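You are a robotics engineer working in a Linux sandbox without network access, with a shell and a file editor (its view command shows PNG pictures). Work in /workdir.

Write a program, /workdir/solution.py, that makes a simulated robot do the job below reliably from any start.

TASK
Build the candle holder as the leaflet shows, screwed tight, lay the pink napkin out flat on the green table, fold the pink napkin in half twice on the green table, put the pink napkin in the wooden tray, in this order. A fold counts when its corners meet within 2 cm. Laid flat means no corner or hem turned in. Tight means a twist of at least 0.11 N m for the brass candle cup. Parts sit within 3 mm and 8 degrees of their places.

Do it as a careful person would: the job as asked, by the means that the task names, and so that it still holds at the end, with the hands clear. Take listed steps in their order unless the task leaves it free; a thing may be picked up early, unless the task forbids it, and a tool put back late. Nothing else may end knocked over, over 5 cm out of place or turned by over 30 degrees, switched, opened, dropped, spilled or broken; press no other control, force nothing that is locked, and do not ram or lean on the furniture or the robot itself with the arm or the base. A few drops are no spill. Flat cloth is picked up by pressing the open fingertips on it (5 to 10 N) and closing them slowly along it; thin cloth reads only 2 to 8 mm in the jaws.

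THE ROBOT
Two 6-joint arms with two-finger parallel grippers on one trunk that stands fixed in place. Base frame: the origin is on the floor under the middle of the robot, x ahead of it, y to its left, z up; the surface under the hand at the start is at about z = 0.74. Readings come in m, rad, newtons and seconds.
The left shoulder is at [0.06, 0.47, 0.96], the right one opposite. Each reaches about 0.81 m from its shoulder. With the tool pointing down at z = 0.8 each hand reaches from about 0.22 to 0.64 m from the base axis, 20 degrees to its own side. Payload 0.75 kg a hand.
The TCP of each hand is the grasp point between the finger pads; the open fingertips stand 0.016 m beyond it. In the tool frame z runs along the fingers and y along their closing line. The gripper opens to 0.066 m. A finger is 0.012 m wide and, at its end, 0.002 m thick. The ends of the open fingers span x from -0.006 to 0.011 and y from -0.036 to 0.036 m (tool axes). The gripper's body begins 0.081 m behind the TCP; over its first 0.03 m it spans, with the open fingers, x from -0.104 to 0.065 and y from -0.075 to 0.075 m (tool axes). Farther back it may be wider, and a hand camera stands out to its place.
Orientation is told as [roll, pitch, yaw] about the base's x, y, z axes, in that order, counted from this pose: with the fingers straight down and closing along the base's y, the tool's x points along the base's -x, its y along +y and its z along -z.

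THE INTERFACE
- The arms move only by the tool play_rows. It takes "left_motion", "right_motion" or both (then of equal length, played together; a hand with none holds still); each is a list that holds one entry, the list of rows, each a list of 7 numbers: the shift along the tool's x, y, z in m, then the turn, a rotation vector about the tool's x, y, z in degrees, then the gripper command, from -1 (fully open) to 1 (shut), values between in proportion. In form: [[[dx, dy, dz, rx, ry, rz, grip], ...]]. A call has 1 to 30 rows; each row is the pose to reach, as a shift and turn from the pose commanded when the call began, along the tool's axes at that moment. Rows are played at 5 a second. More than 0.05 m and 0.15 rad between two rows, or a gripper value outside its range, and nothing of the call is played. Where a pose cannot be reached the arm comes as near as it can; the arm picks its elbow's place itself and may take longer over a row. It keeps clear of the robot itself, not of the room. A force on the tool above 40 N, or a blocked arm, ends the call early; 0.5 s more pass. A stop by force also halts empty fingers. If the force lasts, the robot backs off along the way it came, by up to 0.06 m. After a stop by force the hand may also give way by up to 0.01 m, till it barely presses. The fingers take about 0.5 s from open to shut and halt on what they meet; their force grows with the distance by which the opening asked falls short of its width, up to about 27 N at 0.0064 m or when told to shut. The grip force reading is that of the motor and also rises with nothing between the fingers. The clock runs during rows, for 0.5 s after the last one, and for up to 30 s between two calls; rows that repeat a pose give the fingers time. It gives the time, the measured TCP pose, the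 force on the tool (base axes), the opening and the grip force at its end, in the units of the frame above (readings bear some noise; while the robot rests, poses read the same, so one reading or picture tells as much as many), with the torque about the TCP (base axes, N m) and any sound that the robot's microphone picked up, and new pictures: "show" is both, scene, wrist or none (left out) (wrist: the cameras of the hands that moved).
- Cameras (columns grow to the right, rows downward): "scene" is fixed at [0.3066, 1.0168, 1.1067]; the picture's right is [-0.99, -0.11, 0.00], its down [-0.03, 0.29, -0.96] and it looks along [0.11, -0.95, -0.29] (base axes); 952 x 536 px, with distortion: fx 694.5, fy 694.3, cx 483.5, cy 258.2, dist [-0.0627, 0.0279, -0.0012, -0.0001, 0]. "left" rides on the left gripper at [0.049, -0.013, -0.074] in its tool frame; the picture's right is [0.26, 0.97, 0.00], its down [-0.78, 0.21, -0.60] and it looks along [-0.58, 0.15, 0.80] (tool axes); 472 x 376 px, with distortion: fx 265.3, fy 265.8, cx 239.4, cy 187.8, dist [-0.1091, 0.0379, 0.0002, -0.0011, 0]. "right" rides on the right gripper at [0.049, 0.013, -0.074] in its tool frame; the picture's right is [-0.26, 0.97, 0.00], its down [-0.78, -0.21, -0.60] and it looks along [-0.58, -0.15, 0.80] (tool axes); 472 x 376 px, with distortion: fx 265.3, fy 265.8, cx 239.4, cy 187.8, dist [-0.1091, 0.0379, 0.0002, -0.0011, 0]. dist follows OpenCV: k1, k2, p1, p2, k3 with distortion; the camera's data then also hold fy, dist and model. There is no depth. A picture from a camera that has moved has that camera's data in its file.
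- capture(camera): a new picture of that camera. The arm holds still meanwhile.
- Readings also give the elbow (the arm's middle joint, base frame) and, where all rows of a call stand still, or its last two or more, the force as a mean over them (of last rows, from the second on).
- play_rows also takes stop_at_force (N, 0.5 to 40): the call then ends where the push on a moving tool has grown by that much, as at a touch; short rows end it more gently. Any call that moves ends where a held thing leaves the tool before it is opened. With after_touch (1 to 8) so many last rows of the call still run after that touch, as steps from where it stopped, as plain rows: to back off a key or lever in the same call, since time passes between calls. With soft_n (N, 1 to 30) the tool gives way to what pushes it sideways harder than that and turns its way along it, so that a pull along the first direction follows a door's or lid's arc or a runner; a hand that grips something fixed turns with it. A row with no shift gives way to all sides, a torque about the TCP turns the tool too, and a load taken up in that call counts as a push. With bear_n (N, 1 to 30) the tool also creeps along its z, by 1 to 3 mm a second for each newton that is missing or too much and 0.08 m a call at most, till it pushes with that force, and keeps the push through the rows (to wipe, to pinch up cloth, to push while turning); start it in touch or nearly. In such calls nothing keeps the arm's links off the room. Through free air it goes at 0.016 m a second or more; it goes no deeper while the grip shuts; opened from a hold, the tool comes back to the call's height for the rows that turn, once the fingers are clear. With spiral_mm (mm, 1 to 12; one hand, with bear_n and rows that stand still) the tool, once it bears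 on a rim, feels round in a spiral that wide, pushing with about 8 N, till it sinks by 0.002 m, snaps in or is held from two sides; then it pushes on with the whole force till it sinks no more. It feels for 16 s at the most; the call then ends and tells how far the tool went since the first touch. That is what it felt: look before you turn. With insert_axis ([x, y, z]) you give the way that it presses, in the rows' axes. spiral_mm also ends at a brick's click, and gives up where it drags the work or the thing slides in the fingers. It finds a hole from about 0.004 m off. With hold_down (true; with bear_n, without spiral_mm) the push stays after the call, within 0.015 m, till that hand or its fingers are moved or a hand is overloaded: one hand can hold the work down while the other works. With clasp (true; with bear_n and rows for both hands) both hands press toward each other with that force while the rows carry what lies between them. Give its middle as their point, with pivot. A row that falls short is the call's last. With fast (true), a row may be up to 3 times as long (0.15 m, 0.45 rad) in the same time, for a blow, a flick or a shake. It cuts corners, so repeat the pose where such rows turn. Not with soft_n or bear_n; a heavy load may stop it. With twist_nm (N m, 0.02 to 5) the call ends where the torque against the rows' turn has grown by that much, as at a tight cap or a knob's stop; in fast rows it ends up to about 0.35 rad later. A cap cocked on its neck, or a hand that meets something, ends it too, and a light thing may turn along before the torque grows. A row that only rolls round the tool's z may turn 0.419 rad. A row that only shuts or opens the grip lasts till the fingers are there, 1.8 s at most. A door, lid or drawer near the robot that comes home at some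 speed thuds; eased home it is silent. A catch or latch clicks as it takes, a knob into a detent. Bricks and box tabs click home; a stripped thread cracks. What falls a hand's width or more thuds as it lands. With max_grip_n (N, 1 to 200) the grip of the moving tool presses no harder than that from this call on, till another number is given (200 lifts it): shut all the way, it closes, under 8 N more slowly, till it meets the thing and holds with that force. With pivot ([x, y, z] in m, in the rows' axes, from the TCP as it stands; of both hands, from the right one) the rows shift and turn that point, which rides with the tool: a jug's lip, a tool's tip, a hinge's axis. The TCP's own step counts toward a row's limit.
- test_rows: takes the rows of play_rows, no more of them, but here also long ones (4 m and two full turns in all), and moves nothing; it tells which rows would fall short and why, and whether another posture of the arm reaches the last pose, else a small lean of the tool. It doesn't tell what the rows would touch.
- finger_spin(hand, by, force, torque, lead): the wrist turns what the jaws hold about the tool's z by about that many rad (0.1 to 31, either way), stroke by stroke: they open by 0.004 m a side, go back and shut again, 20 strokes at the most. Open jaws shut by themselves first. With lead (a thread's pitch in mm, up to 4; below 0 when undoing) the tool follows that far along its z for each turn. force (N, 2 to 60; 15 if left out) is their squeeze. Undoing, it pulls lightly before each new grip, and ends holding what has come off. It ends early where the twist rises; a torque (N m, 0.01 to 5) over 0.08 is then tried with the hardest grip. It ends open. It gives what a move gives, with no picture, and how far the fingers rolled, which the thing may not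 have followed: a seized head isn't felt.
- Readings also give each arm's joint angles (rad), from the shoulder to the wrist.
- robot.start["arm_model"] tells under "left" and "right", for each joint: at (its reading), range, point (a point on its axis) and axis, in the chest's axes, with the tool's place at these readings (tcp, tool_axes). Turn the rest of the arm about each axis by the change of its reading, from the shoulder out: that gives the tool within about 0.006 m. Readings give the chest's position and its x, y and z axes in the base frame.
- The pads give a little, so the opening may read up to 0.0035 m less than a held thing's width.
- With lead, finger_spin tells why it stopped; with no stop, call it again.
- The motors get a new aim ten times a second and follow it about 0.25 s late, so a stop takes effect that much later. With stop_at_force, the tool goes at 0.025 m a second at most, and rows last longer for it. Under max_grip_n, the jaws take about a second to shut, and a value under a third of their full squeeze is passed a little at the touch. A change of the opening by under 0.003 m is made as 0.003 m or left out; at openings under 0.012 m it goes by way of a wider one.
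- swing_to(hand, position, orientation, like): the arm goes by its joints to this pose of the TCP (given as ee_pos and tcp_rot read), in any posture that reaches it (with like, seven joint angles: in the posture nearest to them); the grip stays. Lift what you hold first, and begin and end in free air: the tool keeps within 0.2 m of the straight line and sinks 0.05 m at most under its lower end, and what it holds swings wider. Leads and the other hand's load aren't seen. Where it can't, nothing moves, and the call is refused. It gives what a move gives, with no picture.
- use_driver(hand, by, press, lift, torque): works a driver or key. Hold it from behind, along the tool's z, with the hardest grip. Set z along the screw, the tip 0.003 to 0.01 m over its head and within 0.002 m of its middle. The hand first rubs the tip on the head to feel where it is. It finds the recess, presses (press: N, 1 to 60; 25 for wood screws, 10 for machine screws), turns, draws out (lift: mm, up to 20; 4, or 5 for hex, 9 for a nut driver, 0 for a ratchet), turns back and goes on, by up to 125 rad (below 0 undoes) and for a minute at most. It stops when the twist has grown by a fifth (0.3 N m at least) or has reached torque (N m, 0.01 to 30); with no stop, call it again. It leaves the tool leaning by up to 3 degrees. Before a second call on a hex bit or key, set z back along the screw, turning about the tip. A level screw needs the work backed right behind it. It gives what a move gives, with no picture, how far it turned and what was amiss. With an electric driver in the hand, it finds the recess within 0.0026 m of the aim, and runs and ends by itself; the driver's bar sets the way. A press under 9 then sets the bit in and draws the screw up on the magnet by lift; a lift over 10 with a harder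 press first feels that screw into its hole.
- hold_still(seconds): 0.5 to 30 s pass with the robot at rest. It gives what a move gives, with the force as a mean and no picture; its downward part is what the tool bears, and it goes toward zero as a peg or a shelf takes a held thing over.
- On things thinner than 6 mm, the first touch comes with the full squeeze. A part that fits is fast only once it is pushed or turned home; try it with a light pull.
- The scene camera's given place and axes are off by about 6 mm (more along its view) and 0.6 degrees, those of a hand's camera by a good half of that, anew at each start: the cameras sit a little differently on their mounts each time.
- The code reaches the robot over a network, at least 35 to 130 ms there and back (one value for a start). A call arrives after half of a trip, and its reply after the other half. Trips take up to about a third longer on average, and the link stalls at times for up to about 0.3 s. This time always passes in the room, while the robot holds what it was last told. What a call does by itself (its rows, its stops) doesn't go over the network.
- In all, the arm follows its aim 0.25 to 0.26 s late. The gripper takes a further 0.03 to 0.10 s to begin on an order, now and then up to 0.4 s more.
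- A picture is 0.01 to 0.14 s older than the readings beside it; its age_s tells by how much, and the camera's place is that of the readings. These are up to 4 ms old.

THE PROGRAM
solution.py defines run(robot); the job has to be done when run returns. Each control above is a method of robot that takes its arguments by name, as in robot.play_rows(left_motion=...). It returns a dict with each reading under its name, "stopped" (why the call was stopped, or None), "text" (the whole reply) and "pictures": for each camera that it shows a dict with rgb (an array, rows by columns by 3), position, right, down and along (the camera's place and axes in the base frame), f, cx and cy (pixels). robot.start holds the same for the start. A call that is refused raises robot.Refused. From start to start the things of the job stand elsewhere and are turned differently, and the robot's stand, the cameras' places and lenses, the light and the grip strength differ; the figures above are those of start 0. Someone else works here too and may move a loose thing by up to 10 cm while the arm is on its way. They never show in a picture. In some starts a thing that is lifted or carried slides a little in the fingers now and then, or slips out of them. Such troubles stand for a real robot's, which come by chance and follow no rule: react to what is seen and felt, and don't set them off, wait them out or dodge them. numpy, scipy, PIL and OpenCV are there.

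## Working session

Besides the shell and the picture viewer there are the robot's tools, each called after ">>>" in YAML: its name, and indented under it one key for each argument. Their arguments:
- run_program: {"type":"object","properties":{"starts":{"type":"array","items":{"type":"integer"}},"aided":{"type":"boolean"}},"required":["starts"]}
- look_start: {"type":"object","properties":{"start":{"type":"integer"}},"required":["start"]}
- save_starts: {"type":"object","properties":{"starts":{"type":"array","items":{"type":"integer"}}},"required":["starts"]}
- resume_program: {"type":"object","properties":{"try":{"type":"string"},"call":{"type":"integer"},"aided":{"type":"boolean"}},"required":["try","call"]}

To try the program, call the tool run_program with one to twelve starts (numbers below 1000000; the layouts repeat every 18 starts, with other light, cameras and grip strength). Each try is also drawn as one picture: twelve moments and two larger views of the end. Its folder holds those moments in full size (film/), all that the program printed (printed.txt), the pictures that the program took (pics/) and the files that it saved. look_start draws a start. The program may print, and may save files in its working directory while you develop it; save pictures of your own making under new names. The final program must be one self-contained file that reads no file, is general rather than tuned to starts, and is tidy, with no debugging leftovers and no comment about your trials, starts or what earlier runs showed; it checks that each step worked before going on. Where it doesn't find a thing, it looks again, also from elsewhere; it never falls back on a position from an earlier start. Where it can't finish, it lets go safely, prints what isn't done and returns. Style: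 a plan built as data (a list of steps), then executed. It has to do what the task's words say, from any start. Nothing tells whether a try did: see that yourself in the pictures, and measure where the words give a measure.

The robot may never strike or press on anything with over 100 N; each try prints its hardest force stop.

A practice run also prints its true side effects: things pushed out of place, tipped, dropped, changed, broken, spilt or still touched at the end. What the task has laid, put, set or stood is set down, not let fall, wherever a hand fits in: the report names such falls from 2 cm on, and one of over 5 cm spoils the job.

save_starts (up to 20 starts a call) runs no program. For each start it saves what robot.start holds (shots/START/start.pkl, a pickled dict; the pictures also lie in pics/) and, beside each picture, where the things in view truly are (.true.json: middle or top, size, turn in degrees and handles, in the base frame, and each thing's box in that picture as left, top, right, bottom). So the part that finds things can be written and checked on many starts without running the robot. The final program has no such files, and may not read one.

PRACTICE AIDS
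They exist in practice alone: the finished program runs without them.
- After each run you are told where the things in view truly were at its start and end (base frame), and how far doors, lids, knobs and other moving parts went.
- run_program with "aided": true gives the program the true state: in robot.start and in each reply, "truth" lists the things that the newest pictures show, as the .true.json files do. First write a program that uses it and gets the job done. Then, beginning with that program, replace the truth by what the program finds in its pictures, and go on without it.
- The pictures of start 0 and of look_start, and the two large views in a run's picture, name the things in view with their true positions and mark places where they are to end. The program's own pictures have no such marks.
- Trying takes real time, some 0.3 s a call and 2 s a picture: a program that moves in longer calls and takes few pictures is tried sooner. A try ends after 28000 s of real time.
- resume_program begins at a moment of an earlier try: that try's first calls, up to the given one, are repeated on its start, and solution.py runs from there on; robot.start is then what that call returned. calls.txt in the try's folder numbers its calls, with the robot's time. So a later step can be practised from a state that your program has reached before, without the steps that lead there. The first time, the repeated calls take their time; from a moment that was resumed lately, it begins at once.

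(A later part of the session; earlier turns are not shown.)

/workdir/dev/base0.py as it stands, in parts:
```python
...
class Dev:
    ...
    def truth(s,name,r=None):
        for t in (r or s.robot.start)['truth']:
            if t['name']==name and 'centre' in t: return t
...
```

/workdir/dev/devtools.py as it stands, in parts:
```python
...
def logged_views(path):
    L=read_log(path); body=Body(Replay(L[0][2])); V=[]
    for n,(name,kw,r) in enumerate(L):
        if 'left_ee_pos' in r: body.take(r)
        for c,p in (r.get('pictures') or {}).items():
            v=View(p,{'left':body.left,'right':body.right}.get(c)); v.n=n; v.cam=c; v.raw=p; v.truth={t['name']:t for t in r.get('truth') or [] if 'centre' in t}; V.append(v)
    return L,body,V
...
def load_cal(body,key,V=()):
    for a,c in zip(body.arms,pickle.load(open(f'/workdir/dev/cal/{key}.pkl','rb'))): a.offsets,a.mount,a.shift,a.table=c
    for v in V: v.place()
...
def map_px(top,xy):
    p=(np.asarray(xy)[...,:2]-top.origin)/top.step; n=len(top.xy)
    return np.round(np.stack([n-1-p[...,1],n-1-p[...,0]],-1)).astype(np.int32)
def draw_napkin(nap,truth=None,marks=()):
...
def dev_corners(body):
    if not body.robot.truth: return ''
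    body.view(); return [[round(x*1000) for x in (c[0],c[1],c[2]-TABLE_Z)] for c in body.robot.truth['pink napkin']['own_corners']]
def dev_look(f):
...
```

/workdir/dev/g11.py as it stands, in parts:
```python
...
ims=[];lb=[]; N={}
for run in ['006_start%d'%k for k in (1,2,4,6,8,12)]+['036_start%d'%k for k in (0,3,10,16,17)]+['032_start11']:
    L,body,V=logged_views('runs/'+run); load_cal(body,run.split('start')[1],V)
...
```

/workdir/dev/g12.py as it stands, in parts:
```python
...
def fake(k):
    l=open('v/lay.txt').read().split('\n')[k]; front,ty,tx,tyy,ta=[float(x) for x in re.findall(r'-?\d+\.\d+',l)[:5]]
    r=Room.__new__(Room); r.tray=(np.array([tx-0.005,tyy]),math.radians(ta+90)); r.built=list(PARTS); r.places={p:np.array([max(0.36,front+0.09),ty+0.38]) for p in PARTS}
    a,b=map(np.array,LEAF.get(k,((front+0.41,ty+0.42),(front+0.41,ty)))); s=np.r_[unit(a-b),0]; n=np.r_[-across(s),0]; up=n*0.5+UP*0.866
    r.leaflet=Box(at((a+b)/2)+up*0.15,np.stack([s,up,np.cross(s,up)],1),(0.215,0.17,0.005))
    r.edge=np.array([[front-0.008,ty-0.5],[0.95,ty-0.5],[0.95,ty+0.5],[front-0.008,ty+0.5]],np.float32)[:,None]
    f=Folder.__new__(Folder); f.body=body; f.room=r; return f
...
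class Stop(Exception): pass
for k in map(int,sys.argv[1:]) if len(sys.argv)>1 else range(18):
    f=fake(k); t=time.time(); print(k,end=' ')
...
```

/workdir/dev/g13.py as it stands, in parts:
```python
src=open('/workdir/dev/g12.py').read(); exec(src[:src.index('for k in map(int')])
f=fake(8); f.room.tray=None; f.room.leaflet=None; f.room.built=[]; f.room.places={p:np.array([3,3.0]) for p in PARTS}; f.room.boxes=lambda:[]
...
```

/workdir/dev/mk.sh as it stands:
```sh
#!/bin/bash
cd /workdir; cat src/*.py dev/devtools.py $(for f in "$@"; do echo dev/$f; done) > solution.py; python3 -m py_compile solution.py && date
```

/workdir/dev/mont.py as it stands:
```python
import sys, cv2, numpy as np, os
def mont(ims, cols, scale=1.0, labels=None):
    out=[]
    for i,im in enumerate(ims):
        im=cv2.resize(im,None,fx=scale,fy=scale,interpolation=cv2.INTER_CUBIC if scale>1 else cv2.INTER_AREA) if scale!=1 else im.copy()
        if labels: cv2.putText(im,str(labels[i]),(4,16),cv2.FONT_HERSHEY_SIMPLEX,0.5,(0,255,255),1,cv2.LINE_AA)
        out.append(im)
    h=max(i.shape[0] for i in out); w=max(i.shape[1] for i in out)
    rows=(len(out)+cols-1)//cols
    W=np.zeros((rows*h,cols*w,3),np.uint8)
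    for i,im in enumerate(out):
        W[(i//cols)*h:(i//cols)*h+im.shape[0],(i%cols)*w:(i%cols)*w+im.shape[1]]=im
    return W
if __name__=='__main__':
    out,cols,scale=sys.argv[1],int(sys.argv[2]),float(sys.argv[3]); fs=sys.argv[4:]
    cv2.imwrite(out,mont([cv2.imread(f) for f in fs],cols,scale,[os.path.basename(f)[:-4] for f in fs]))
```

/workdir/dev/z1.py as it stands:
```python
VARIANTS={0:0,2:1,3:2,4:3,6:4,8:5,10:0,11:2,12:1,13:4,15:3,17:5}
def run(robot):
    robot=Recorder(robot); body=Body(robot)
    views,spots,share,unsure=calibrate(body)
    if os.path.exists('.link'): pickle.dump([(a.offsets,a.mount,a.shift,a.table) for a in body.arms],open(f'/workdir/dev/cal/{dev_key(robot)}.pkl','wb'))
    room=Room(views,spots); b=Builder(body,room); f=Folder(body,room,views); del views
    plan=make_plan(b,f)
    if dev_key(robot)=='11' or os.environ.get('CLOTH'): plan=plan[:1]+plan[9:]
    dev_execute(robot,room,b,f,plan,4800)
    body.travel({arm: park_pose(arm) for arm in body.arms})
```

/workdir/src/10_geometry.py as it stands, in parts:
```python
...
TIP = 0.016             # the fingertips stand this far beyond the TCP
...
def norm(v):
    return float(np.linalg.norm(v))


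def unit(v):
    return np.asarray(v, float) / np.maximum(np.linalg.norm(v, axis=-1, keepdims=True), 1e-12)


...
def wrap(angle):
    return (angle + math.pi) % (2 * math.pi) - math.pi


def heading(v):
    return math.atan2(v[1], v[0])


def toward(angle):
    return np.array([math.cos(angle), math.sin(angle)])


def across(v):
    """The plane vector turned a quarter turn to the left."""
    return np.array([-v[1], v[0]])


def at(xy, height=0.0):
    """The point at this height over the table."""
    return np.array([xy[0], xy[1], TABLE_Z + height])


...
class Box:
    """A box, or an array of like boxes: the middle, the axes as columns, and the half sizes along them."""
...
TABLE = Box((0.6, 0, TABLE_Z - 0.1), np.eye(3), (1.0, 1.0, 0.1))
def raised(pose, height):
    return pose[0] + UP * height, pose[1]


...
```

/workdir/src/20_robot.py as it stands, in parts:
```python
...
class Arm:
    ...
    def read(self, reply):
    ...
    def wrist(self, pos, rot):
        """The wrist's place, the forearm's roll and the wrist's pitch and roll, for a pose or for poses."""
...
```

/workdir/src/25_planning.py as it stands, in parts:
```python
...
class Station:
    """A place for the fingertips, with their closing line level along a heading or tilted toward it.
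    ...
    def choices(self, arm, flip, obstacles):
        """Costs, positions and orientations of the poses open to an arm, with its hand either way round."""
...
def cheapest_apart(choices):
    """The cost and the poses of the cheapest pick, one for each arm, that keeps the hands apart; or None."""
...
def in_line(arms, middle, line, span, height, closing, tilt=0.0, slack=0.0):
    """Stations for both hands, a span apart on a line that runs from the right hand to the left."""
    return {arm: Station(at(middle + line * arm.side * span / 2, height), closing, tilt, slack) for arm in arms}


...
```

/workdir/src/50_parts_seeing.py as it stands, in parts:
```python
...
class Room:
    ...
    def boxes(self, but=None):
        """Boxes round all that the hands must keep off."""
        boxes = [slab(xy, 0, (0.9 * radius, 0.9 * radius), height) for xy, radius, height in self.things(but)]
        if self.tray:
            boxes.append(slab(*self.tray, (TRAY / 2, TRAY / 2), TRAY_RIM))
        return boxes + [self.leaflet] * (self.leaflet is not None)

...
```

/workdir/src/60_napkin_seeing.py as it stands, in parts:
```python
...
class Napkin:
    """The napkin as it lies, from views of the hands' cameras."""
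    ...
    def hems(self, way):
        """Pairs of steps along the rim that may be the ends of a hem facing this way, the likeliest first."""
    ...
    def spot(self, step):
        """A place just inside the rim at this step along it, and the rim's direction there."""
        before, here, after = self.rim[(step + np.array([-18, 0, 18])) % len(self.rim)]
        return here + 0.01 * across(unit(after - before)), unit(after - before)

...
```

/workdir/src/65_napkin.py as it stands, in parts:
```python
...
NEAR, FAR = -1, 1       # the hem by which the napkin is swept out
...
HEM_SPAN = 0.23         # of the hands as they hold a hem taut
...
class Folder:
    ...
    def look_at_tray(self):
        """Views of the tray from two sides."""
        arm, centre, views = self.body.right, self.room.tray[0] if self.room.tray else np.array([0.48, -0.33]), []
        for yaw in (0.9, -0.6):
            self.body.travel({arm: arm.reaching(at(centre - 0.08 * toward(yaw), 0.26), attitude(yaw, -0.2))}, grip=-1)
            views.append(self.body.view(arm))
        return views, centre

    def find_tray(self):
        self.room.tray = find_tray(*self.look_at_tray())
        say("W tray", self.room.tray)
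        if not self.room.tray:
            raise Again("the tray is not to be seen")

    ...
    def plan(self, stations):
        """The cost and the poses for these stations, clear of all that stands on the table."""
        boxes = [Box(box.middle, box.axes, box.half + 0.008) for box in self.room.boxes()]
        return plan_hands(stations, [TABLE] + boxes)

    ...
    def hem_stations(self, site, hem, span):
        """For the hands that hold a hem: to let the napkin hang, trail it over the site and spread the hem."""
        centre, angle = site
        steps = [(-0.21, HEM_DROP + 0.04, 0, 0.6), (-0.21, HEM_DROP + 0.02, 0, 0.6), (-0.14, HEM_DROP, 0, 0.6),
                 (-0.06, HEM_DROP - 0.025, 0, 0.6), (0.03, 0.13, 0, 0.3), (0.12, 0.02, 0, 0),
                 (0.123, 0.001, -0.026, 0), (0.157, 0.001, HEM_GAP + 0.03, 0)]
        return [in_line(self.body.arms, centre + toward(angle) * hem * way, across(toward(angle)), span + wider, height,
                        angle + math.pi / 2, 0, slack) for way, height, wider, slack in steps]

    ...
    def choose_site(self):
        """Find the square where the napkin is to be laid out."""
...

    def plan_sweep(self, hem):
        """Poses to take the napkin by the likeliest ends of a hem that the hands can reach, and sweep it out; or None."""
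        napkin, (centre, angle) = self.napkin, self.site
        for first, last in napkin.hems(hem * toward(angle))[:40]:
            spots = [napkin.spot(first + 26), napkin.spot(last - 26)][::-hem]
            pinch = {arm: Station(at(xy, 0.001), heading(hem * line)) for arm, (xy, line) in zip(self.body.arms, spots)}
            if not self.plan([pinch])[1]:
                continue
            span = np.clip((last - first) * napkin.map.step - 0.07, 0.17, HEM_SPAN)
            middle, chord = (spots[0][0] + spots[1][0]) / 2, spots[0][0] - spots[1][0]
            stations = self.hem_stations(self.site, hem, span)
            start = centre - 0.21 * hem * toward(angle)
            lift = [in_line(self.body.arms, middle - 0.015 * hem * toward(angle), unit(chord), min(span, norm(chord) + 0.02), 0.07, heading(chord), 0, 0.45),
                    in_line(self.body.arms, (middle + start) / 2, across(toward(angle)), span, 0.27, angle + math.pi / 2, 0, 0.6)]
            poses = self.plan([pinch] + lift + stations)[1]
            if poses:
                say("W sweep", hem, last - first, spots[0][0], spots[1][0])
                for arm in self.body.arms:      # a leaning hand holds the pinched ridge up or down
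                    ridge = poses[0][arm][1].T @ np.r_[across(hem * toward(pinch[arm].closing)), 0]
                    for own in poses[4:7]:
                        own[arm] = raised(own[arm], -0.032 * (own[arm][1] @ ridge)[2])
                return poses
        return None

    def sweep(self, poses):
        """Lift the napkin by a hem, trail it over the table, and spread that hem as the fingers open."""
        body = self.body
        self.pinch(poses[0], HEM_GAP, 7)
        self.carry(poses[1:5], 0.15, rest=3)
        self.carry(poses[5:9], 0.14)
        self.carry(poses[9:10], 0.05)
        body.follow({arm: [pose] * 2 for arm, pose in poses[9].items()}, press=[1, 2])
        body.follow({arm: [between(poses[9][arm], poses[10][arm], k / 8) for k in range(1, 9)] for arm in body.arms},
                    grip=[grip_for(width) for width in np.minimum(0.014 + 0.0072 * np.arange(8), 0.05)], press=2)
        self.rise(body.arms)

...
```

```bash
cd /workdir; python3 - <<'EOF'
import re
p='src/65_napkin.py'; s=open(p).read()
a=s.index("    def plan_sweep(self, hem):"); b=s.index("    def sweep(self, poses):")
s=s[:a]+'''    def plan_sweep(self, hem):
        """Poses to take the napkin by the likeliest ends of a hem that the hands can reach, and sweep it out; or None."""
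        arms, napkin, (centre, angle) = self.body.arms, self.napkin, self.site
        for (first, last), swing in itertools.product(napkin.hems(hem * toward(angle))[:80], (0, 0.3, 0.6)):
            places, lines = np.stack([napkin.spot(first + 26), napkin.spot(last - 26)][::-hem], 1)
            askew = np.array([wrap(heading(hem * line) - angle - math.pi / 2) for line in lines])
            closings = angle + math.pi / 2 + askew - np.clip(askew, -swing, swing)
            pinch = {arm: Station(at(xy, 0.001), closing) for arm, xy, closing in zip(arms, places, closings)}
            if not self.plan([pinch])[1]:
                continue
            span = np.clip((last - first) * napkin.map.step - 0.07, 0.18, HEM_SPAN)
            middle, chord = places.mean(0), places[0] - places[1]
            lift = [in_line(arms, middle - 0.015 * hem * toward(angle), unit(chord), min(span, norm(chord) + 0.02), 0.07, 0, 0, 0.45),
                    in_line(arms, (middle + centre - 0.21 * hem * toward(angle)) / 2, across(toward(angle)), span, 0.27, angle + math.pi / 2, 0, 0.6)]
            for arm, closing in zip(arms, closings):
                lift[0][arm].closing = (closing + angle + math.pi / 2) / 2
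            poses = self.plan([pinch] + lift + self.hem_stations(self.site, hem, span))[1]
            if poses:
                say("W sweep", hem, last - first, swing, *places)
                for arm in arms:      # a leaning hand holds the pinched ridge up or down
                    ridge = poses[0][arm][1].T @ np.r_[across(hem * toward(pinch[arm].closing)), 0]
                    for own in poses[4:7]:
                        own[arm] = raised(own[arm], -0.032 * (own[arm][1] @ ridge)[2])
                return poses
        return None

'''+s[b:]
s=s.replace("across(toward(angle)), span + wider, height,\n                        angle + math.pi / 2, 0, slack)","across(toward(angle)), max(span + wider, 0.175),\n                        height, angle + math.pi / 2, 0, slack)")
open(p,'w').write(s)
EOF
cat > dev/g14.py <<'EOF'
src=open('/workdir/dev/g12.py').read(); exec(src[:src.index('for k in map(int')])
def say(*a):
    if a[0]=='W sweep': print(*a)
def why(f,st):
    arms=list(st[0]); boxes=[TABLE]+[Box(box.middle, box.axes, box.half + 0.008) for box in f.room.boxes()]
    for flips in itertools.product((1,-1),repeat=len(arms)):
        picks=[cheapest_apart([s[a].choices(a,fl,boxes) for a,fl in zip(arms,flips)]) for s in st]
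        print('   ',flips,[[round(float(a.wrist(*p)[5]),1) for a,p in zip(arms,k[1])] if k else None for k in picks])
ims=[]
for run in ['006_start%d'%k for k in (1,2,4,6,8,12)]+['036_start%d'%k for k in (0,3,10,16,17)]+['032_start11']:
    k=int(run.split('start')[1]); L,b,V=logged_views('runs/'+run); load_cal(b,k,V)
    vs=[v for v in V if v.arm and 0<v.n<28]; T={}
    for v in V[::-1]: T.update(v.truth)
    f=fake(k); f.choose_site(); f.napkin=Napkin(vs,T['pink napkin']['centre'][:2],0.2)
    calls=[]; plan=f.plan; f.plan=lambda st:(calls.append(st),plan(st))[1]; t=time.time()
    p=f.plan_sweep(NEAR); print(run,bool(p),len(calls),round(time.time()-t,1),[[round(math.acos(-q[1][2,2]),1) for q in own.values()] for own in p] if p else '')
    im=draw_napkin(f.napkin,T['pink napkin'])
    if p:
        for a,q in p[0].items():
            tip=q[0]+TIP*q[1][:,2]; cv2.line(im,*[tuple(int(x) for x in map_px(f.napkin.map,tip+s*0.0175*q[1][:,1])) for s in(1,-1)],(0,255,0),2)
    cv2.putText(im,str(k),(5,20),0,0.7,(255,255,255),2); ims.append(im)
cv2.imwrite('v/a.png',np.vstack([np.hstack(ims[i:i+4]) for i in (0,4,8)])[...,::-1])
EOF
cat dev/lib.py; python3 dev/g14.py
```

```text
import glob
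exec(''.join(open(f).read() for f in sorted(glob.glob('/workdir/src/*.py'))+['/workdir/dev/devtools.py']))
import sys; sys.path.insert(0,"/workdir/dev")
from mont import mont
def bgr(x): return np.ascontiguousarray(x[:,:,::-1])
W sweep -1 301 0 [0.3528 0.0147] [ 0.4829 -0.142 ]
006_start1 True 2 0.2 [[0.5, 0.0], [0.0, 0.0], [0.5, 0.3], [1.0, 1.0], [0.9, 0.9], [0.6, 0.6], [0.2, 0.2], [0.0, 0.0], [0.0, 0.0], [0.0, 0.0], [0.0, 0.0]]
W sweep -1 264 0 [0.343  0.0485] [ 0.4184 -0.0984]
006_start2 True 2 0.1 [[0.0, 0.5], [0.3, 0.2], [0.3, 0.2], [0.8, 0.8], [0.8, 0.8], [0.5, 0.5], [0.2, 0.2], [0.0, 0.0], [0.0, 0.0], [0.0, 0.0], [0.0, 0.0]]
W sweep -1 314 0 [0.2883 0.1135] [ 0.3752 -0.062 ]
006_start4 True 2 0.1 [[0.0, 0.5], [0.1, 0.2], [0.0, 0.2], [0.6, 0.9], [0.6, 0.9], [0.2, 0.6], [0.0, 0.3], [0.0, 0.0], [0.0, 0.0], [0.0, 0.0], [0.0, 0.0]]
W sweep -1 273 0 [0.35   0.0376] [ 0.4147 -0.1049]
006_start6 True 17 0.2 [[0.4, 0.1], [0.1, 0.2], [0.2, 0.3], [0.6, 0.8], [0.6, 0.8], [0.4, 0.5], [0.1, 0.1], [0.0, 0.0], [0.1, 0.0], [0.2, 0.0], [0.6, 0.0]]
W sweep -1 285 0.6 [ 0.3076 -0.0503] [ 0.3503 -0.2295]
006_start8 True 5 0.1 [[0.5, 0.2], [0.0, 0.1], [0.4, 0.0], [0.8, 0.8], [0.8, 0.8], [0.4, 0.4], [0.2, 0.1], [0.0, 0.0], [0.0, 0.1], [0.0, 0.0], [0.0, 0.1]]
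W sweep -1 294 0 [0.3424 0.146 ] [ 0.4138 -0.007 ]
006_start12 True 2 0.1 [[0.3, 0.0], [0.1, 0.1], [0.0, 0.5], [0.5, 1.2], [0.5, 1.1], [0.2, 0.7], [0.0, 0.4], [0.1, 0.0], [0.1, 0.0], [0.0, 0.0], [0.1, 0.0]]
W sweep -1 274 0 [ 0.2812 -0.0651] [ 0.3474 -0.2327]
036_start0 True 2 0.1 [[0.0, 0.5], [0.2, 0.2], [0.4, 0.0], [0.8, 0.8], [0.8, 0.8], [0.5, 0.5], [0.2, 0.2], [0.0, 0.0], [0.0, 0.0], [0.0, 0.0], [0.0, 0.0]]
W sweep -1 277 0 [0.415  0.0428] [ 0.4025 -0.1295]
036_start3 True 8 0.1 [[0.5, 0.0], [0.1, 0.2], [0.4, 0.3], [1.0, 1.0], [0.9, 1.0], [0.6, 0.7], [0.2, 0.3], [0.0, 0.0], [0.1, 0.0], [0.1, 0.0], [0.1, 0.0]]
W sweep -1 290 0 [ 0.3726 -0.041 ] [ 0.4399 -0.2249]
036_start10 True 2 0.1 [[0.5, 0.0], [0.2, 0.0], [0.6, 0.3], [1.2, 1.2], [1.2, 1.2], [0.8, 0.8], [0.4, 0.4], [0.0, 0.0], [0.0, 0.0], [0.0, 0.0], [0.0, 0.0]]
W sweep -1 296 0 [0.3529 0.0224] [ 0.4234 -0.1714]
036_start16 True 2 0.1 [[0.6, 0.0], [0.0, 0.0], [0.4, 0.2], [1.0, 1.0], [0.9, 0.9], [0.6, 0.6], [0.2, 0.2], [0.0, 0.0], [0.0, 0.0], [0.0, 0.0], [0.0, 0.0]]
W sweep -1 346 0 [0.2732 0.0878] [ 0.3342 -0.0949]
036_start17 True 32 1.0 [[0.0, 0.6], [0.2, 0.2], [0.1, 0.1], [0.8, 0.8], [0.7, 0.7], [0.4, 0.4], [0.1, 0.1], [0.0, 0.0], [0.0, 0.0], [0.0, 0.0], [0.0, 0.0]]
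W sweep -1 296 0.6 [0.3018 0.1057] [ 0.385  -0.0629]
032_start11 True 7 0.2 [[0.4, 0.0], [0.0, 0.0], [0.2, 0.2], [0.8, 0.8], [0.8, 0.8], [0.4, 0.4], [0.1, 0.1], [0.0, 0.0], [0.0, 0.0], [0.0, 0.0], [0.0, 0.0]]
```

View /workdir/v/a.png

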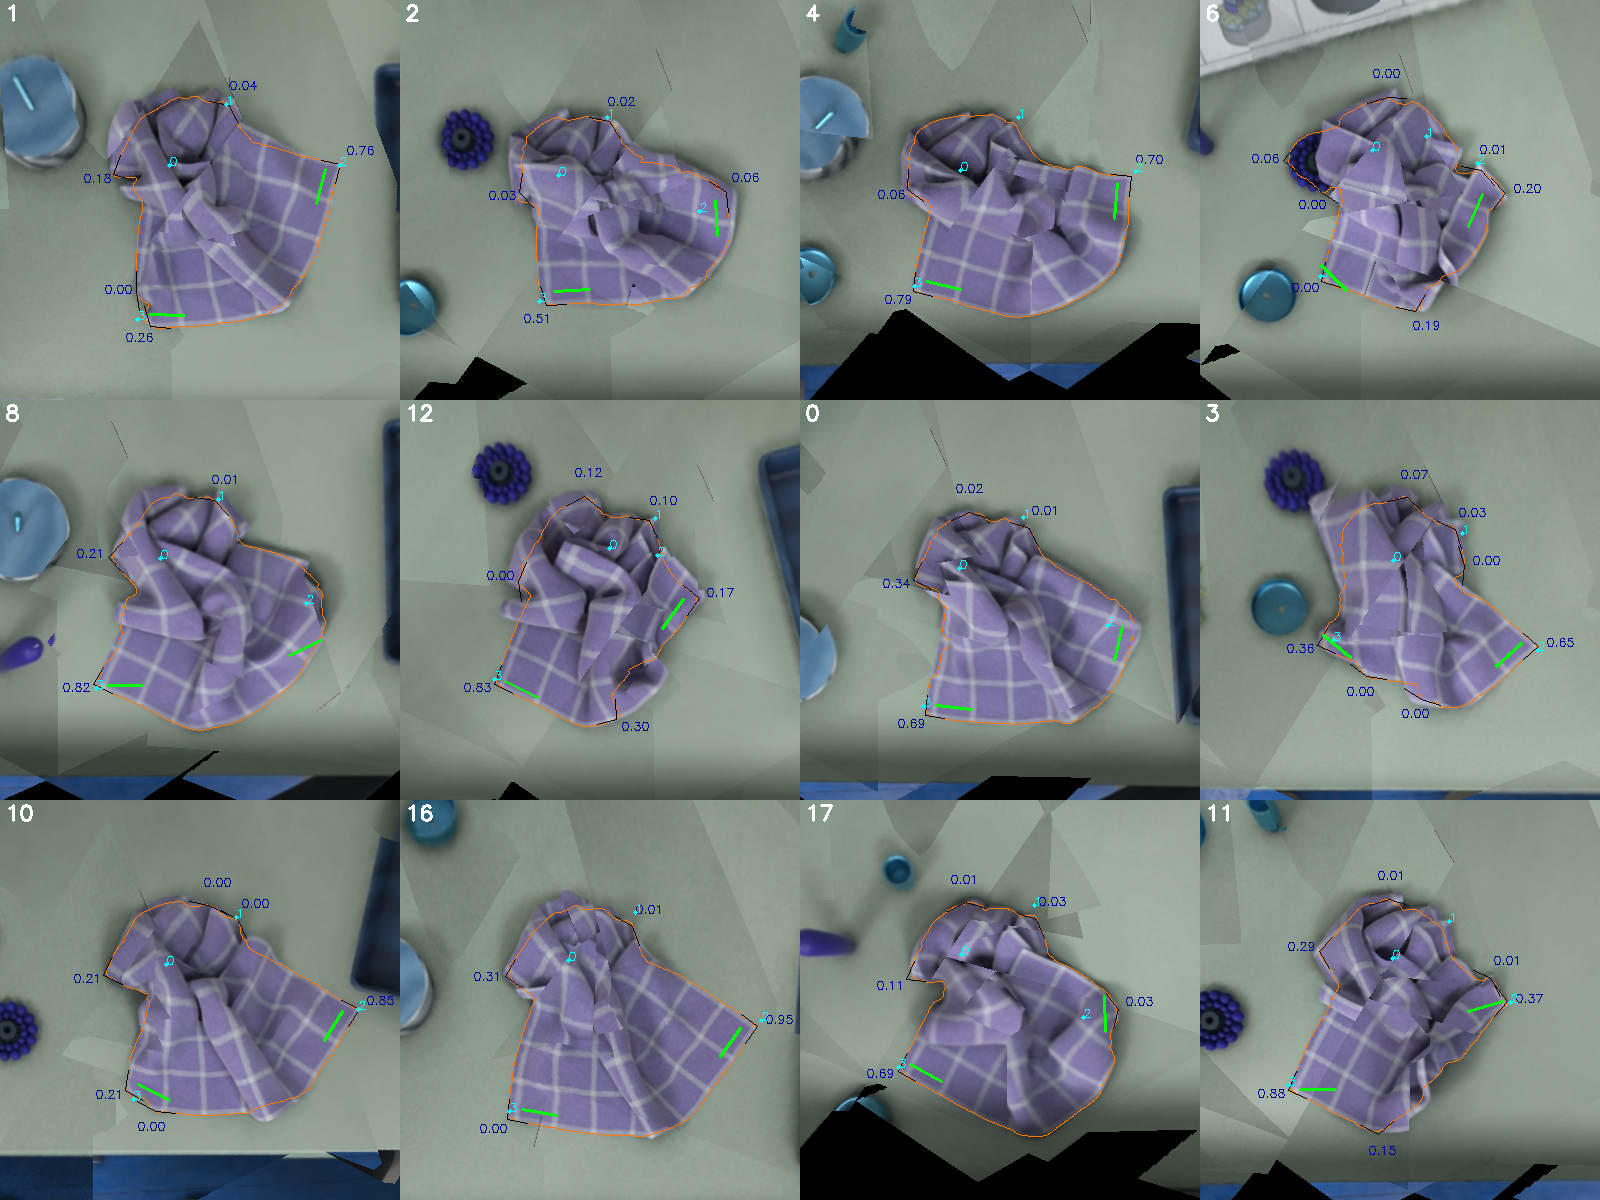

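```bash
cd /workdir; python3 - <<'EOF'
p='src/65_napkin.py'; s=open(p).read()
s=s.replace('''        self.room.tray = find_tray(*self.look_at_tray())
        say("W tray", self.room.tray)
''','''        tray = find_tray(*self.look_at_tray())
        say("W tray", tray, self.room.tray, self.body.robot.truth.get("wooden tray", {}).get("centre"))
        self.room.tray = tray or self.room.tray
''')
open(p,'w').write(s)
EOF
dev/mk.sh z0.py; RUN=036_start3 python3 dev/fake.py 036_start3 2,3,5,6,8,9,17,19,21,22 2>&1 | grep -E '!!!|Error|^W|File' | cut -c1-200
```

```text
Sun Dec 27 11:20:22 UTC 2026
W napkin [ 0.4494 -0.0369] 0.2542578125 (array([ 0.4287, -0.3943]), -0.19739110315169206)
W site (array([0.462, 0.   ]), 0.0)
W sweep -1 338 0 [0.4148 0.0431] [ 0.437  -0.1156]
W True
W pinch [-1, 0] [0.002, 0.002] [0.002, 0.002]
!!! hands gap -0.0008376882778204916
W carried [0.002, 0.002] [[499, -12, 1], [526, -81, 13], [409, -156, 1], [419, 48, 1]]
W carried [0.002, 0.002] [[499, -12, 1], [526, -81, 13], [409, -156, 1], [419, 48, 1]]
W carried [0.002, 0.002] [[499, -12, 1], [526, -81, 13], [409, -156, 1], [419, 48, 1]]
W sweep 1 308 0 [0.602 0.133] [ 0.602 -0.123]
W pinch [-1, 0] [0.002, 0.002] [0.002, 0.002]
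W carried [0.002, 0.002] [[499, -12, 1], [526, -81, 13], [409, -156, 1], [419, 48, 1]]
W carried [0.002, 0.002] [[499, -12, 1], [526, -81, 13], [409, -156, 1], [419, 48, 1]]
W carried [0.002, 0.002] [[499, -12, 1], [526, -81, 13], [409, -156, 1], [419, 48, 1]]
W square 1 0.2 (array([0.462, 0.   ]), 0.0)
W fold (array([0.462, 0.   ]), 0.0) (array([ 0.425, -0.065]), -0.3) 0.28800000000000003
W pinch [-1, 0] [0.002, 0.002] [0.002, 0.002]
W carried [0.002, 0.002] [[499, -12, 1], [526, -81, 13], [409, -156, 1], [419, 48, 1]]
W carried [0.002, 0.002] [[499, -12, 1], [526, -81, 13], [409, -156, 1], [419, 48, 1]]
W fold (array([ 0.4259, -0.0621]), 1.2707962900035414) (array([ 0.3975, -0.07  ]), 1.3207963267948966) 0.12799998474121094
W pinch [-1, 0] [0.002, 0.002] [0.002, 0.002]
W carried [0.002, 0.002] [[499, -12, 1], [526, -81, 13], [409, -156, 1], [419, 48, 1]]
W carried [0.002, 0.002] [[499, -12, 1], [526, -81, 13], [409, -156, 1], [419, 48, 1]]
W tray None (array([ 0.4287, -0.3943]), -0.19739110315169206) [0.429, -0.394, 0.754]
W carry kind 0 True
W pinch [0] [0.002] [0.002]
W carried [0.002] [[499, -12, 1], [526, -81, 13], [409, -156, 1], [419, 48, 1]]
W carried [0.002] [[499, -12, 1], [526, -81, 13], [409, -156, 1], [419, 48, 1]]
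W carried [0.002] [[499, -12, 1], [526, -81, 13], [409, -156, 1], [419, 48, 1]]
W the napkin is not in view
W mem 690.128
```

```bash
cd /workdir; cat src/30_calibration.py
```

```text
# --------------------------------------------------------------------------------------------
# Calibration: the errors of the joint readings and camera mounts, from views of the room
# --------------------------------------------------------------------------------------------

# Edges of the end of an open finger, in tool axes: its back, its end and its inner side.
FINGER_EDGES = np.array([[[0.0105, 0.0412, 0.004], [0.0077, 0.0374, TIP]],
                         [[0.0077, 0.033, TIP], [-0.0016, 0.033, TIP]],
                         [[-0.0016, 0.033, TIP], [-0.0088, 0.035, -0.004]]])


def pick(image, pixels):
    """Values of an image at a 2-D array of fractional pixels."""
    pixels = np.asarray(pixels, np.float32)
    return cv2.remap(image, pixels[..., 0], pixels[..., 1], cv2.INTER_LINEAR, borderMode=cv2.BORDER_REPLICATE)


def find_edges(image, pixels, normals, reach):
    """How far along each normal the image rises most steeply, and by how much it rises there."""
    steps = np.arange(-reach, reach + 0.01, 0.25)
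    line = pixels[:, None] + normals[:, None] * steps[:, None]
    rise = np.maximum(pick(image, line + normals[:, None]) - pick(image, line - normals[:, None]), 0)
    near = np.abs(steps - steps[rise.argmax(1)][:, None]) <= 1.5
    weight = near * np.maximum(rise - rise.max(1, keepdims=True) / 2, 0) + 1e-9
    return (weight * steps).sum(1) / weight.sum(1), rise.max(1)


def fit_mount(views):
    """The camera's shift on its mount, from where the open fingertips stand in these views."""
    view = views[0]
    image = np.percentile([v.rgb.max(2) for v in views], 75, axis=0).astype(np.float32)
    tcp, tool = view.joints[2:]
    share = np.linspace(0.2, 0.8, 9)[:, None]
    edges = np.array([(a + share * (b - a)) * [1, side, 1] for side in (-1, 1) for a, b in FINGER_EDGES])
    view.pos, view.rot = view.told

    def outline(shift):
        return view.project(tcp + (edges - shift) @ tool.T)

    along = np.diff(outline(np.zeros(3))[:, [0, -1]], axis=1)[:, 0]
    normals = np.repeat([unit(across(d)) * side for d, side in zip(along, [-1] * 3 + [1] * 3)], 9, axis=0)
    soft = np.log(cv2.GaussianBlur(image, (0, 0), 1) + 10)

    def contrast(shift):
        pixels = outline(shift).reshape(1, -1, 2)
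        return (pick(soft, pixels + 3 * normals) - pick(soft, pixels - 3 * normals)).mean()

    grid = np.arange(-0.012, 0.012, 0.001)
    shift = max((np.array([x, y, z]) for x in grid for y in grid for z in (-0.005, 0, 0.005)), key=contrast)
    for reach in (6, 4, 3, 2, 2):
        pixels = outline(shift).reshape(-1, 2)
        miss = find_edges(image, pixels, normals, reach)[0]
        slope = np.array([((outline(shift + d).reshape(-1, 2) - pixels) * normals).sum(1) for d in np.eye(3) * 1e-4]).T
        weight = 1 / np.sqrt(1 + (3 * miss / reach) ** 2)
        shift = shift + 1e-4 * np.linalg.lstsq(slope * weight[:, None], miss * weight, rcond=None)[0]
    view.place()
    return shift


def finger_mask(view, margin=2):
    """The pixels that the fingers cover."""
    tcp, tool = view.joints[2:]
    mask = np.zeros(view.rgb.shape[:2], np.uint8)
    for side in (-1, 1):
        tip = (FINGER_EDGES.reshape(-1, 3) - [0, (OPENING - view.width) / 2, 0]) * [1, side, 1] - view.arm.mount[:3]
        local = (tcp + tip @ tool.T - view.told[0]) @ view.told[1]
        pixels = cv2.projectPoints(local, np.zeros(3), np.zeros(3), view.matrix, view.dist)[0][:, 0]
        ends = [pixels[a] + 600 * unit(pixels[a] - pixels[b]) for a, b in ((0, 1), (5, 4))]
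        outline = np.r_[[ends[0]], pixels, [ends[1]], [ends[0] + ends[1] - pixels[2]]]
        cv2.fillPoly(mask, [np.round(outline).astype(np.int32)], 1)
    return cv2.dilate(mask, np.ones((2 * margin + 1,) * 2, np.uint8)) > 0


def find_features(view):
    """Rays (camera axes) and descriptors of the distinct spots in a view."""
    grey = cv2.resize(cv2.cvtColor(view.rgb, cv2.COLOR_RGB2GRAY), None, fx=2, fy=2, interpolation=cv2.INTER_CUBIC)
    free = cv2.resize((~finger_mask(view, 8)).astype(np.uint8), None, fx=2, fy=2)
    spots, looks = cv2.SIFT_create(contrastThreshold=0.015).detectAndCompute(grey, free)
    keep = [k for k, spot in enumerate(spots) if spot.size > 3.5]
    if len(keep) < 10:
        return np.zeros((0, 3)), np.zeros((0, 128), np.float32)
    pixels = (np.array([spots[k].pt for k in keep]) + 0.25) / 2 - 0.5
    return view.local_rays(pixels), np.sqrt(looks[keep] / looks[keep].sum(1, keepdims=True))


def match_features(view_a, found_a, view_b, found_b):
    """Index pairs of features that look alike and can be the same spot on or over the table."""
    if min(len(found_a[0]), len(found_b[0])) < 10:
        return []
    alike = found_a[1] @ found_b[1].T
    a, b = np.arange(len(alike)), alike.argmax(1)
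    gaps = np.sqrt(np.maximum(2 - 2 * np.partition(alike, -2, axis=1)[:, -2:], 0))
    keep = (alike.argmax(0)[b] == a) & (gaps[:, 1] < 0.78 * gaps[:, 0])
    a, b = a[keep], b[keep]
    rays_a, rays_b = found_a[0][a] @ view_a.rot.T, found_b[0][b] @ view_b.rot.T
    keep = np.zeros(len(a), bool)
    for z in TABLE_Z + np.arange(-0.01, 0.26, 0.02):
        far_a, far_b = (z - view_a.pos[2]) / rays_a[:, 2], (z - view_b.pos[2]) / rays_b[:, 2]
        apart = view_a.pos + far_a[:, None] * rays_a - view_b.pos - far_b[:, None] * rays_b
        keep |= (far_a > 0) & (far_b > 0) & (far_a < 0.8) & (np.linalg.norm(apart, axis=1) < 0.04 + 0.06 * far_a)
    a, b = a[keep], b[keep]
    if len(a) < 10:
        return []
    flat_a, flat_b = (found[0][k, :2] / found[0][k, 2:] for found, k in ((found_a, a), (found_b, b)))
    agree = cv2.findEssentialMat(flat_a, flat_b, np.eye(3), cv2.RANSAC, 0.999, 0.003)[1]
    if agree is None or agree.sum() < 10:
        return []
    return list(zip(a[agree[:, 0] > 0], b[agree[:, 0] > 0]))


def find_tracks(views):
    """Spots seen in three views or more, each as a list of (view number, ray in camera axes)."""
    found = [find_features(view) for view in views]
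    parent = {}

    def root(node):
        while parent.setdefault(node, node) != node:
            node = parent[node]
        return node

    for i in range(len(views)):
        for j in range(i):
            for a, b in match_features(views[i], found[i], views[j], found[j]):
                parent[root((i, a))] = root((j, b))
    groups = {}
    for node in list(parent):
        groups.setdefault(root(node), []).append(node)
    return [[(i, found[i][0][k]) for i, k in group] for group in groups.values()
            if len({i for i, _ in group}) == len(group) >= 3]


def cross_matrices(v):
    return np.cross(np.eye(3), v[:, None, :])


def adjust(views, tracks, arms):
    """Bundle adjustment of the arms' joint offsets and camera mounts.

    Each view may also lie a little off by itself, for the play in the gears. Returns the
    spots, the share of sightings that fit, and how unsure each arm's worst offset still is.
    """
    count = len(views)
    seen_in = np.array([i for track in tracks for i, _ in track])
    spot_of = np.array([k for k, track in enumerate(tracks) for _ in track])
    rays = np.array([ray for track in tracks for _, ray in track])
    focal = views[0].matrix[0, 0]
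    own = [slice(12 * arms.index(view.arm), 12 * arms.index(view.arm) + 12) for view in views]
    play = [slice(12 * len(arms) + 6 * i, 12 * len(arms) + 6 * i + 6) for i in range(count)]
    spread = np.r_[np.tile([0.04, 0.012, 0.012, 0.06, 0.04, 0.05] + [0.0003] * 3 + [0.004] * 3, len(arms)),
                   np.tile([0.0005] * 3 + [0.0018] * 3, count)]
    expected = np.r_[np.concatenate([np.r_[np.zeros(6), arm.mount[:3], np.zeros(3)] for arm in arms]), np.zeros(6 * count)]
    x, weight = expected.copy(), np.ones(len(rays))

    def summed(values, index, size):
        total = np.zeros((size, *values.shape[1:]))
        np.add.at(total, index, values)
        return total

    for step in range(14):
        places, turns, slope = np.zeros((count, 3)), np.zeros((count, 3, 3)), np.zeros((count, 6, len(x)))
        for i, view in enumerate(views):
            pos, rot = view.placed(*x[own[i]].reshape(2, 6))
            axes, points, tcp, tool = view.joints
            hinges = np.r_[points, np.tile(tcp + TIP * tool[:, 2], (3, 1))]
            twists = np.c_[np.cross(np.r_[axes, tool.T], pos - hinges), np.r_[axes, tool.T]].T
            places[i], turns[i] = pos + x[play[i]][:3], turn(x[play[i]][3:]) @ rot
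            slope[i, :, own[i]] = np.c_[twists[:, :6], np.eye(6, 3) @ tool, twists[:, 6:]]
            slope[i, :, play[i]] = np.eye(6)
        slope = slope.reshape(6 * count, -1)
        sight = np.einsum("nij,nj->ni", turns[seen_in], rays)
        sideways = np.eye(3) - sight[:, :, None] * sight[:, None, :]
        far = np.ones(len(rays))
        for _ in range(2):
            scaled = sideways * (weight / far ** 2)[:, None, None]
            pull = summed(np.einsum("nij,nj->ni", scaled, places[seen_in]), spot_of, len(tracks))
            spots = np.linalg.solve(summed(scaled, spot_of, len(tracks)) + 1e-7 * np.eye(3), pull[..., None])[..., 0]
            line = spots[spot_of] - places[seen_in]
            far = np.maximum(np.linalg.norm(line, axis=1), 0.05)
        line = line / far[:, None]
        miss = (line - sight) * focal
        error = np.linalg.norm(miss, axis=1)
        weight = 1 / (1 + (error / max(0.5, 8 * 0.6 ** step)) ** 2)
        by_spot = (np.eye(3) - line[:, :, None] * line[:, None, :]) * (focal / far)[:, None, None]
        by_view = np.concatenate([-by_spot, cross_matrices(sight) * focal], 2)
        trust = 4 * weight[:, None, None]
        view_t, spot_t = trust * by_view.transpose(0, 2, 1), trust * by_spot.transpose(0, 2, 1)
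        link = np.zeros((count, 6, len(tracks), 3))
        link[seen_in, :, spot_of, :] = view_t @ by_spot
        give = np.linalg.inv(summed(spot_t @ by_spot, spot_of, len(tracks)) + np.eye(3))
        passed = np.einsum("aitj,tjk->aitk", link, give).reshape(6 * count, -1)
        stiff = -passed @ link.reshape(6 * count, -1).T
        for i, block in enumerate(summed(view_t @ by_view, seen_in, count)):
            stiff[6 * i:6 * i + 6, 6 * i:6 * i + 6] += block
        push = (summed(view_t @ miss[..., None], seen_in, count).ravel()
                - passed @ summed(spot_t @ miss[..., None], spot_of, len(tracks)).ravel())
        stiff = slope.T @ stiff @ slope + np.diag(spread ** -2)
        x = x - np.linalg.solve(stiff, slope.T @ push + (x - expected) / spread ** 2)
    unsure = np.sqrt(np.diag(np.linalg.inv(stiff)))
    for k, arm in enumerate(arms):
        arm.offsets, arm.mount = x[12 * k:12 * k + 12].reshape(2, 6)
    for view in views:
        view.place()
    good = summed((error > 1.0).astype(float), spot_of, len(tracks)) == 0
    return spots[good], float((error < 1.0).mean()), [unsure[12 * k + 1:12 * k + 6].max() for k in range(len(arms))]


# Poses for the first look round: x, y (mirrored for the right hand), height, yaw and lean.
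SURVEY = [((0.28, 0.27, 0.30, 0.0, 0.0), (0.28, 0.27, 0.30, -0.2, 0.0)),
          ((0.30, 0.47, 0.27, -0.5, 0.0), (0.36, 0.42, 0.27, -1.0, 0.0)),
          ((0.46, 0.46, 0.20, -1.2, 0.0), (0.48, 0.33, 0.20, -1.3, 0.0)),
          ((0.45, 0.30, 0.17, -0.3, 0.35), None),
          ((0.42, 0.10, 0.17, 0.7, 0.0), None),
          ((0.40, 0.00, 0.18, -0.5, 0.45), None),
          ((0.33, 0.15, 0.23, -0.7, 0.0), None),
          ((0.32, 0.36, 0.26, 0.1, 0.0), (0.33, 0.12, 0.23, -0.7, 0.0)),
          (None, (0.40, 0.00, 0.18, -0.5, 0.45)),
          (None, (0.40, -0.05, 0.20, -0.9, 0.6)),
          (None, (0.40, 0.10, 0.18, 0.1, 0.0))]


def park_pose(arm):
    return at((0.30, 0.42 * arm.side), 0.27), attitude(-0.2 * arm.side)


def calibrate(body):
    """Look round with both hands and find the errors of their readings. Returns the views and spots."""
    views = []
    for stops in SURVEY:
        goals = {arm: [(at((stop[0], stop[1] * arm.side), stop[2]), attitude(stop[3] * arm.side, stop[4]))]
                 for arm, stop in zip(body.arms, stops) if stop}
        body.move(goals, grip=-1, rest=2)
        views += [body.view(arm) for arm in goals]
    body.move({arm: [park_pose(arm)] for arm in body.arms})
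    for arm in body.arms:
        own = [view for view in views if view.arm is arm]
        arm.mount[:3] = fit_mount(own)
        arm.table = table_colour(own)
    spots, share, unsure = adjust(views, find_tracks(views), body.arms)
    return views, spots, share, unsure
```

```bash
cd /workdir; dev/mk.sh z1.py; (while true; do free -m | sed -n 2p | awk '{print $3}'; sleep 5; done > v/mem.txt 2>&1 &) ; echo ok
```

```text
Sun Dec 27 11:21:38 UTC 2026
ok
```

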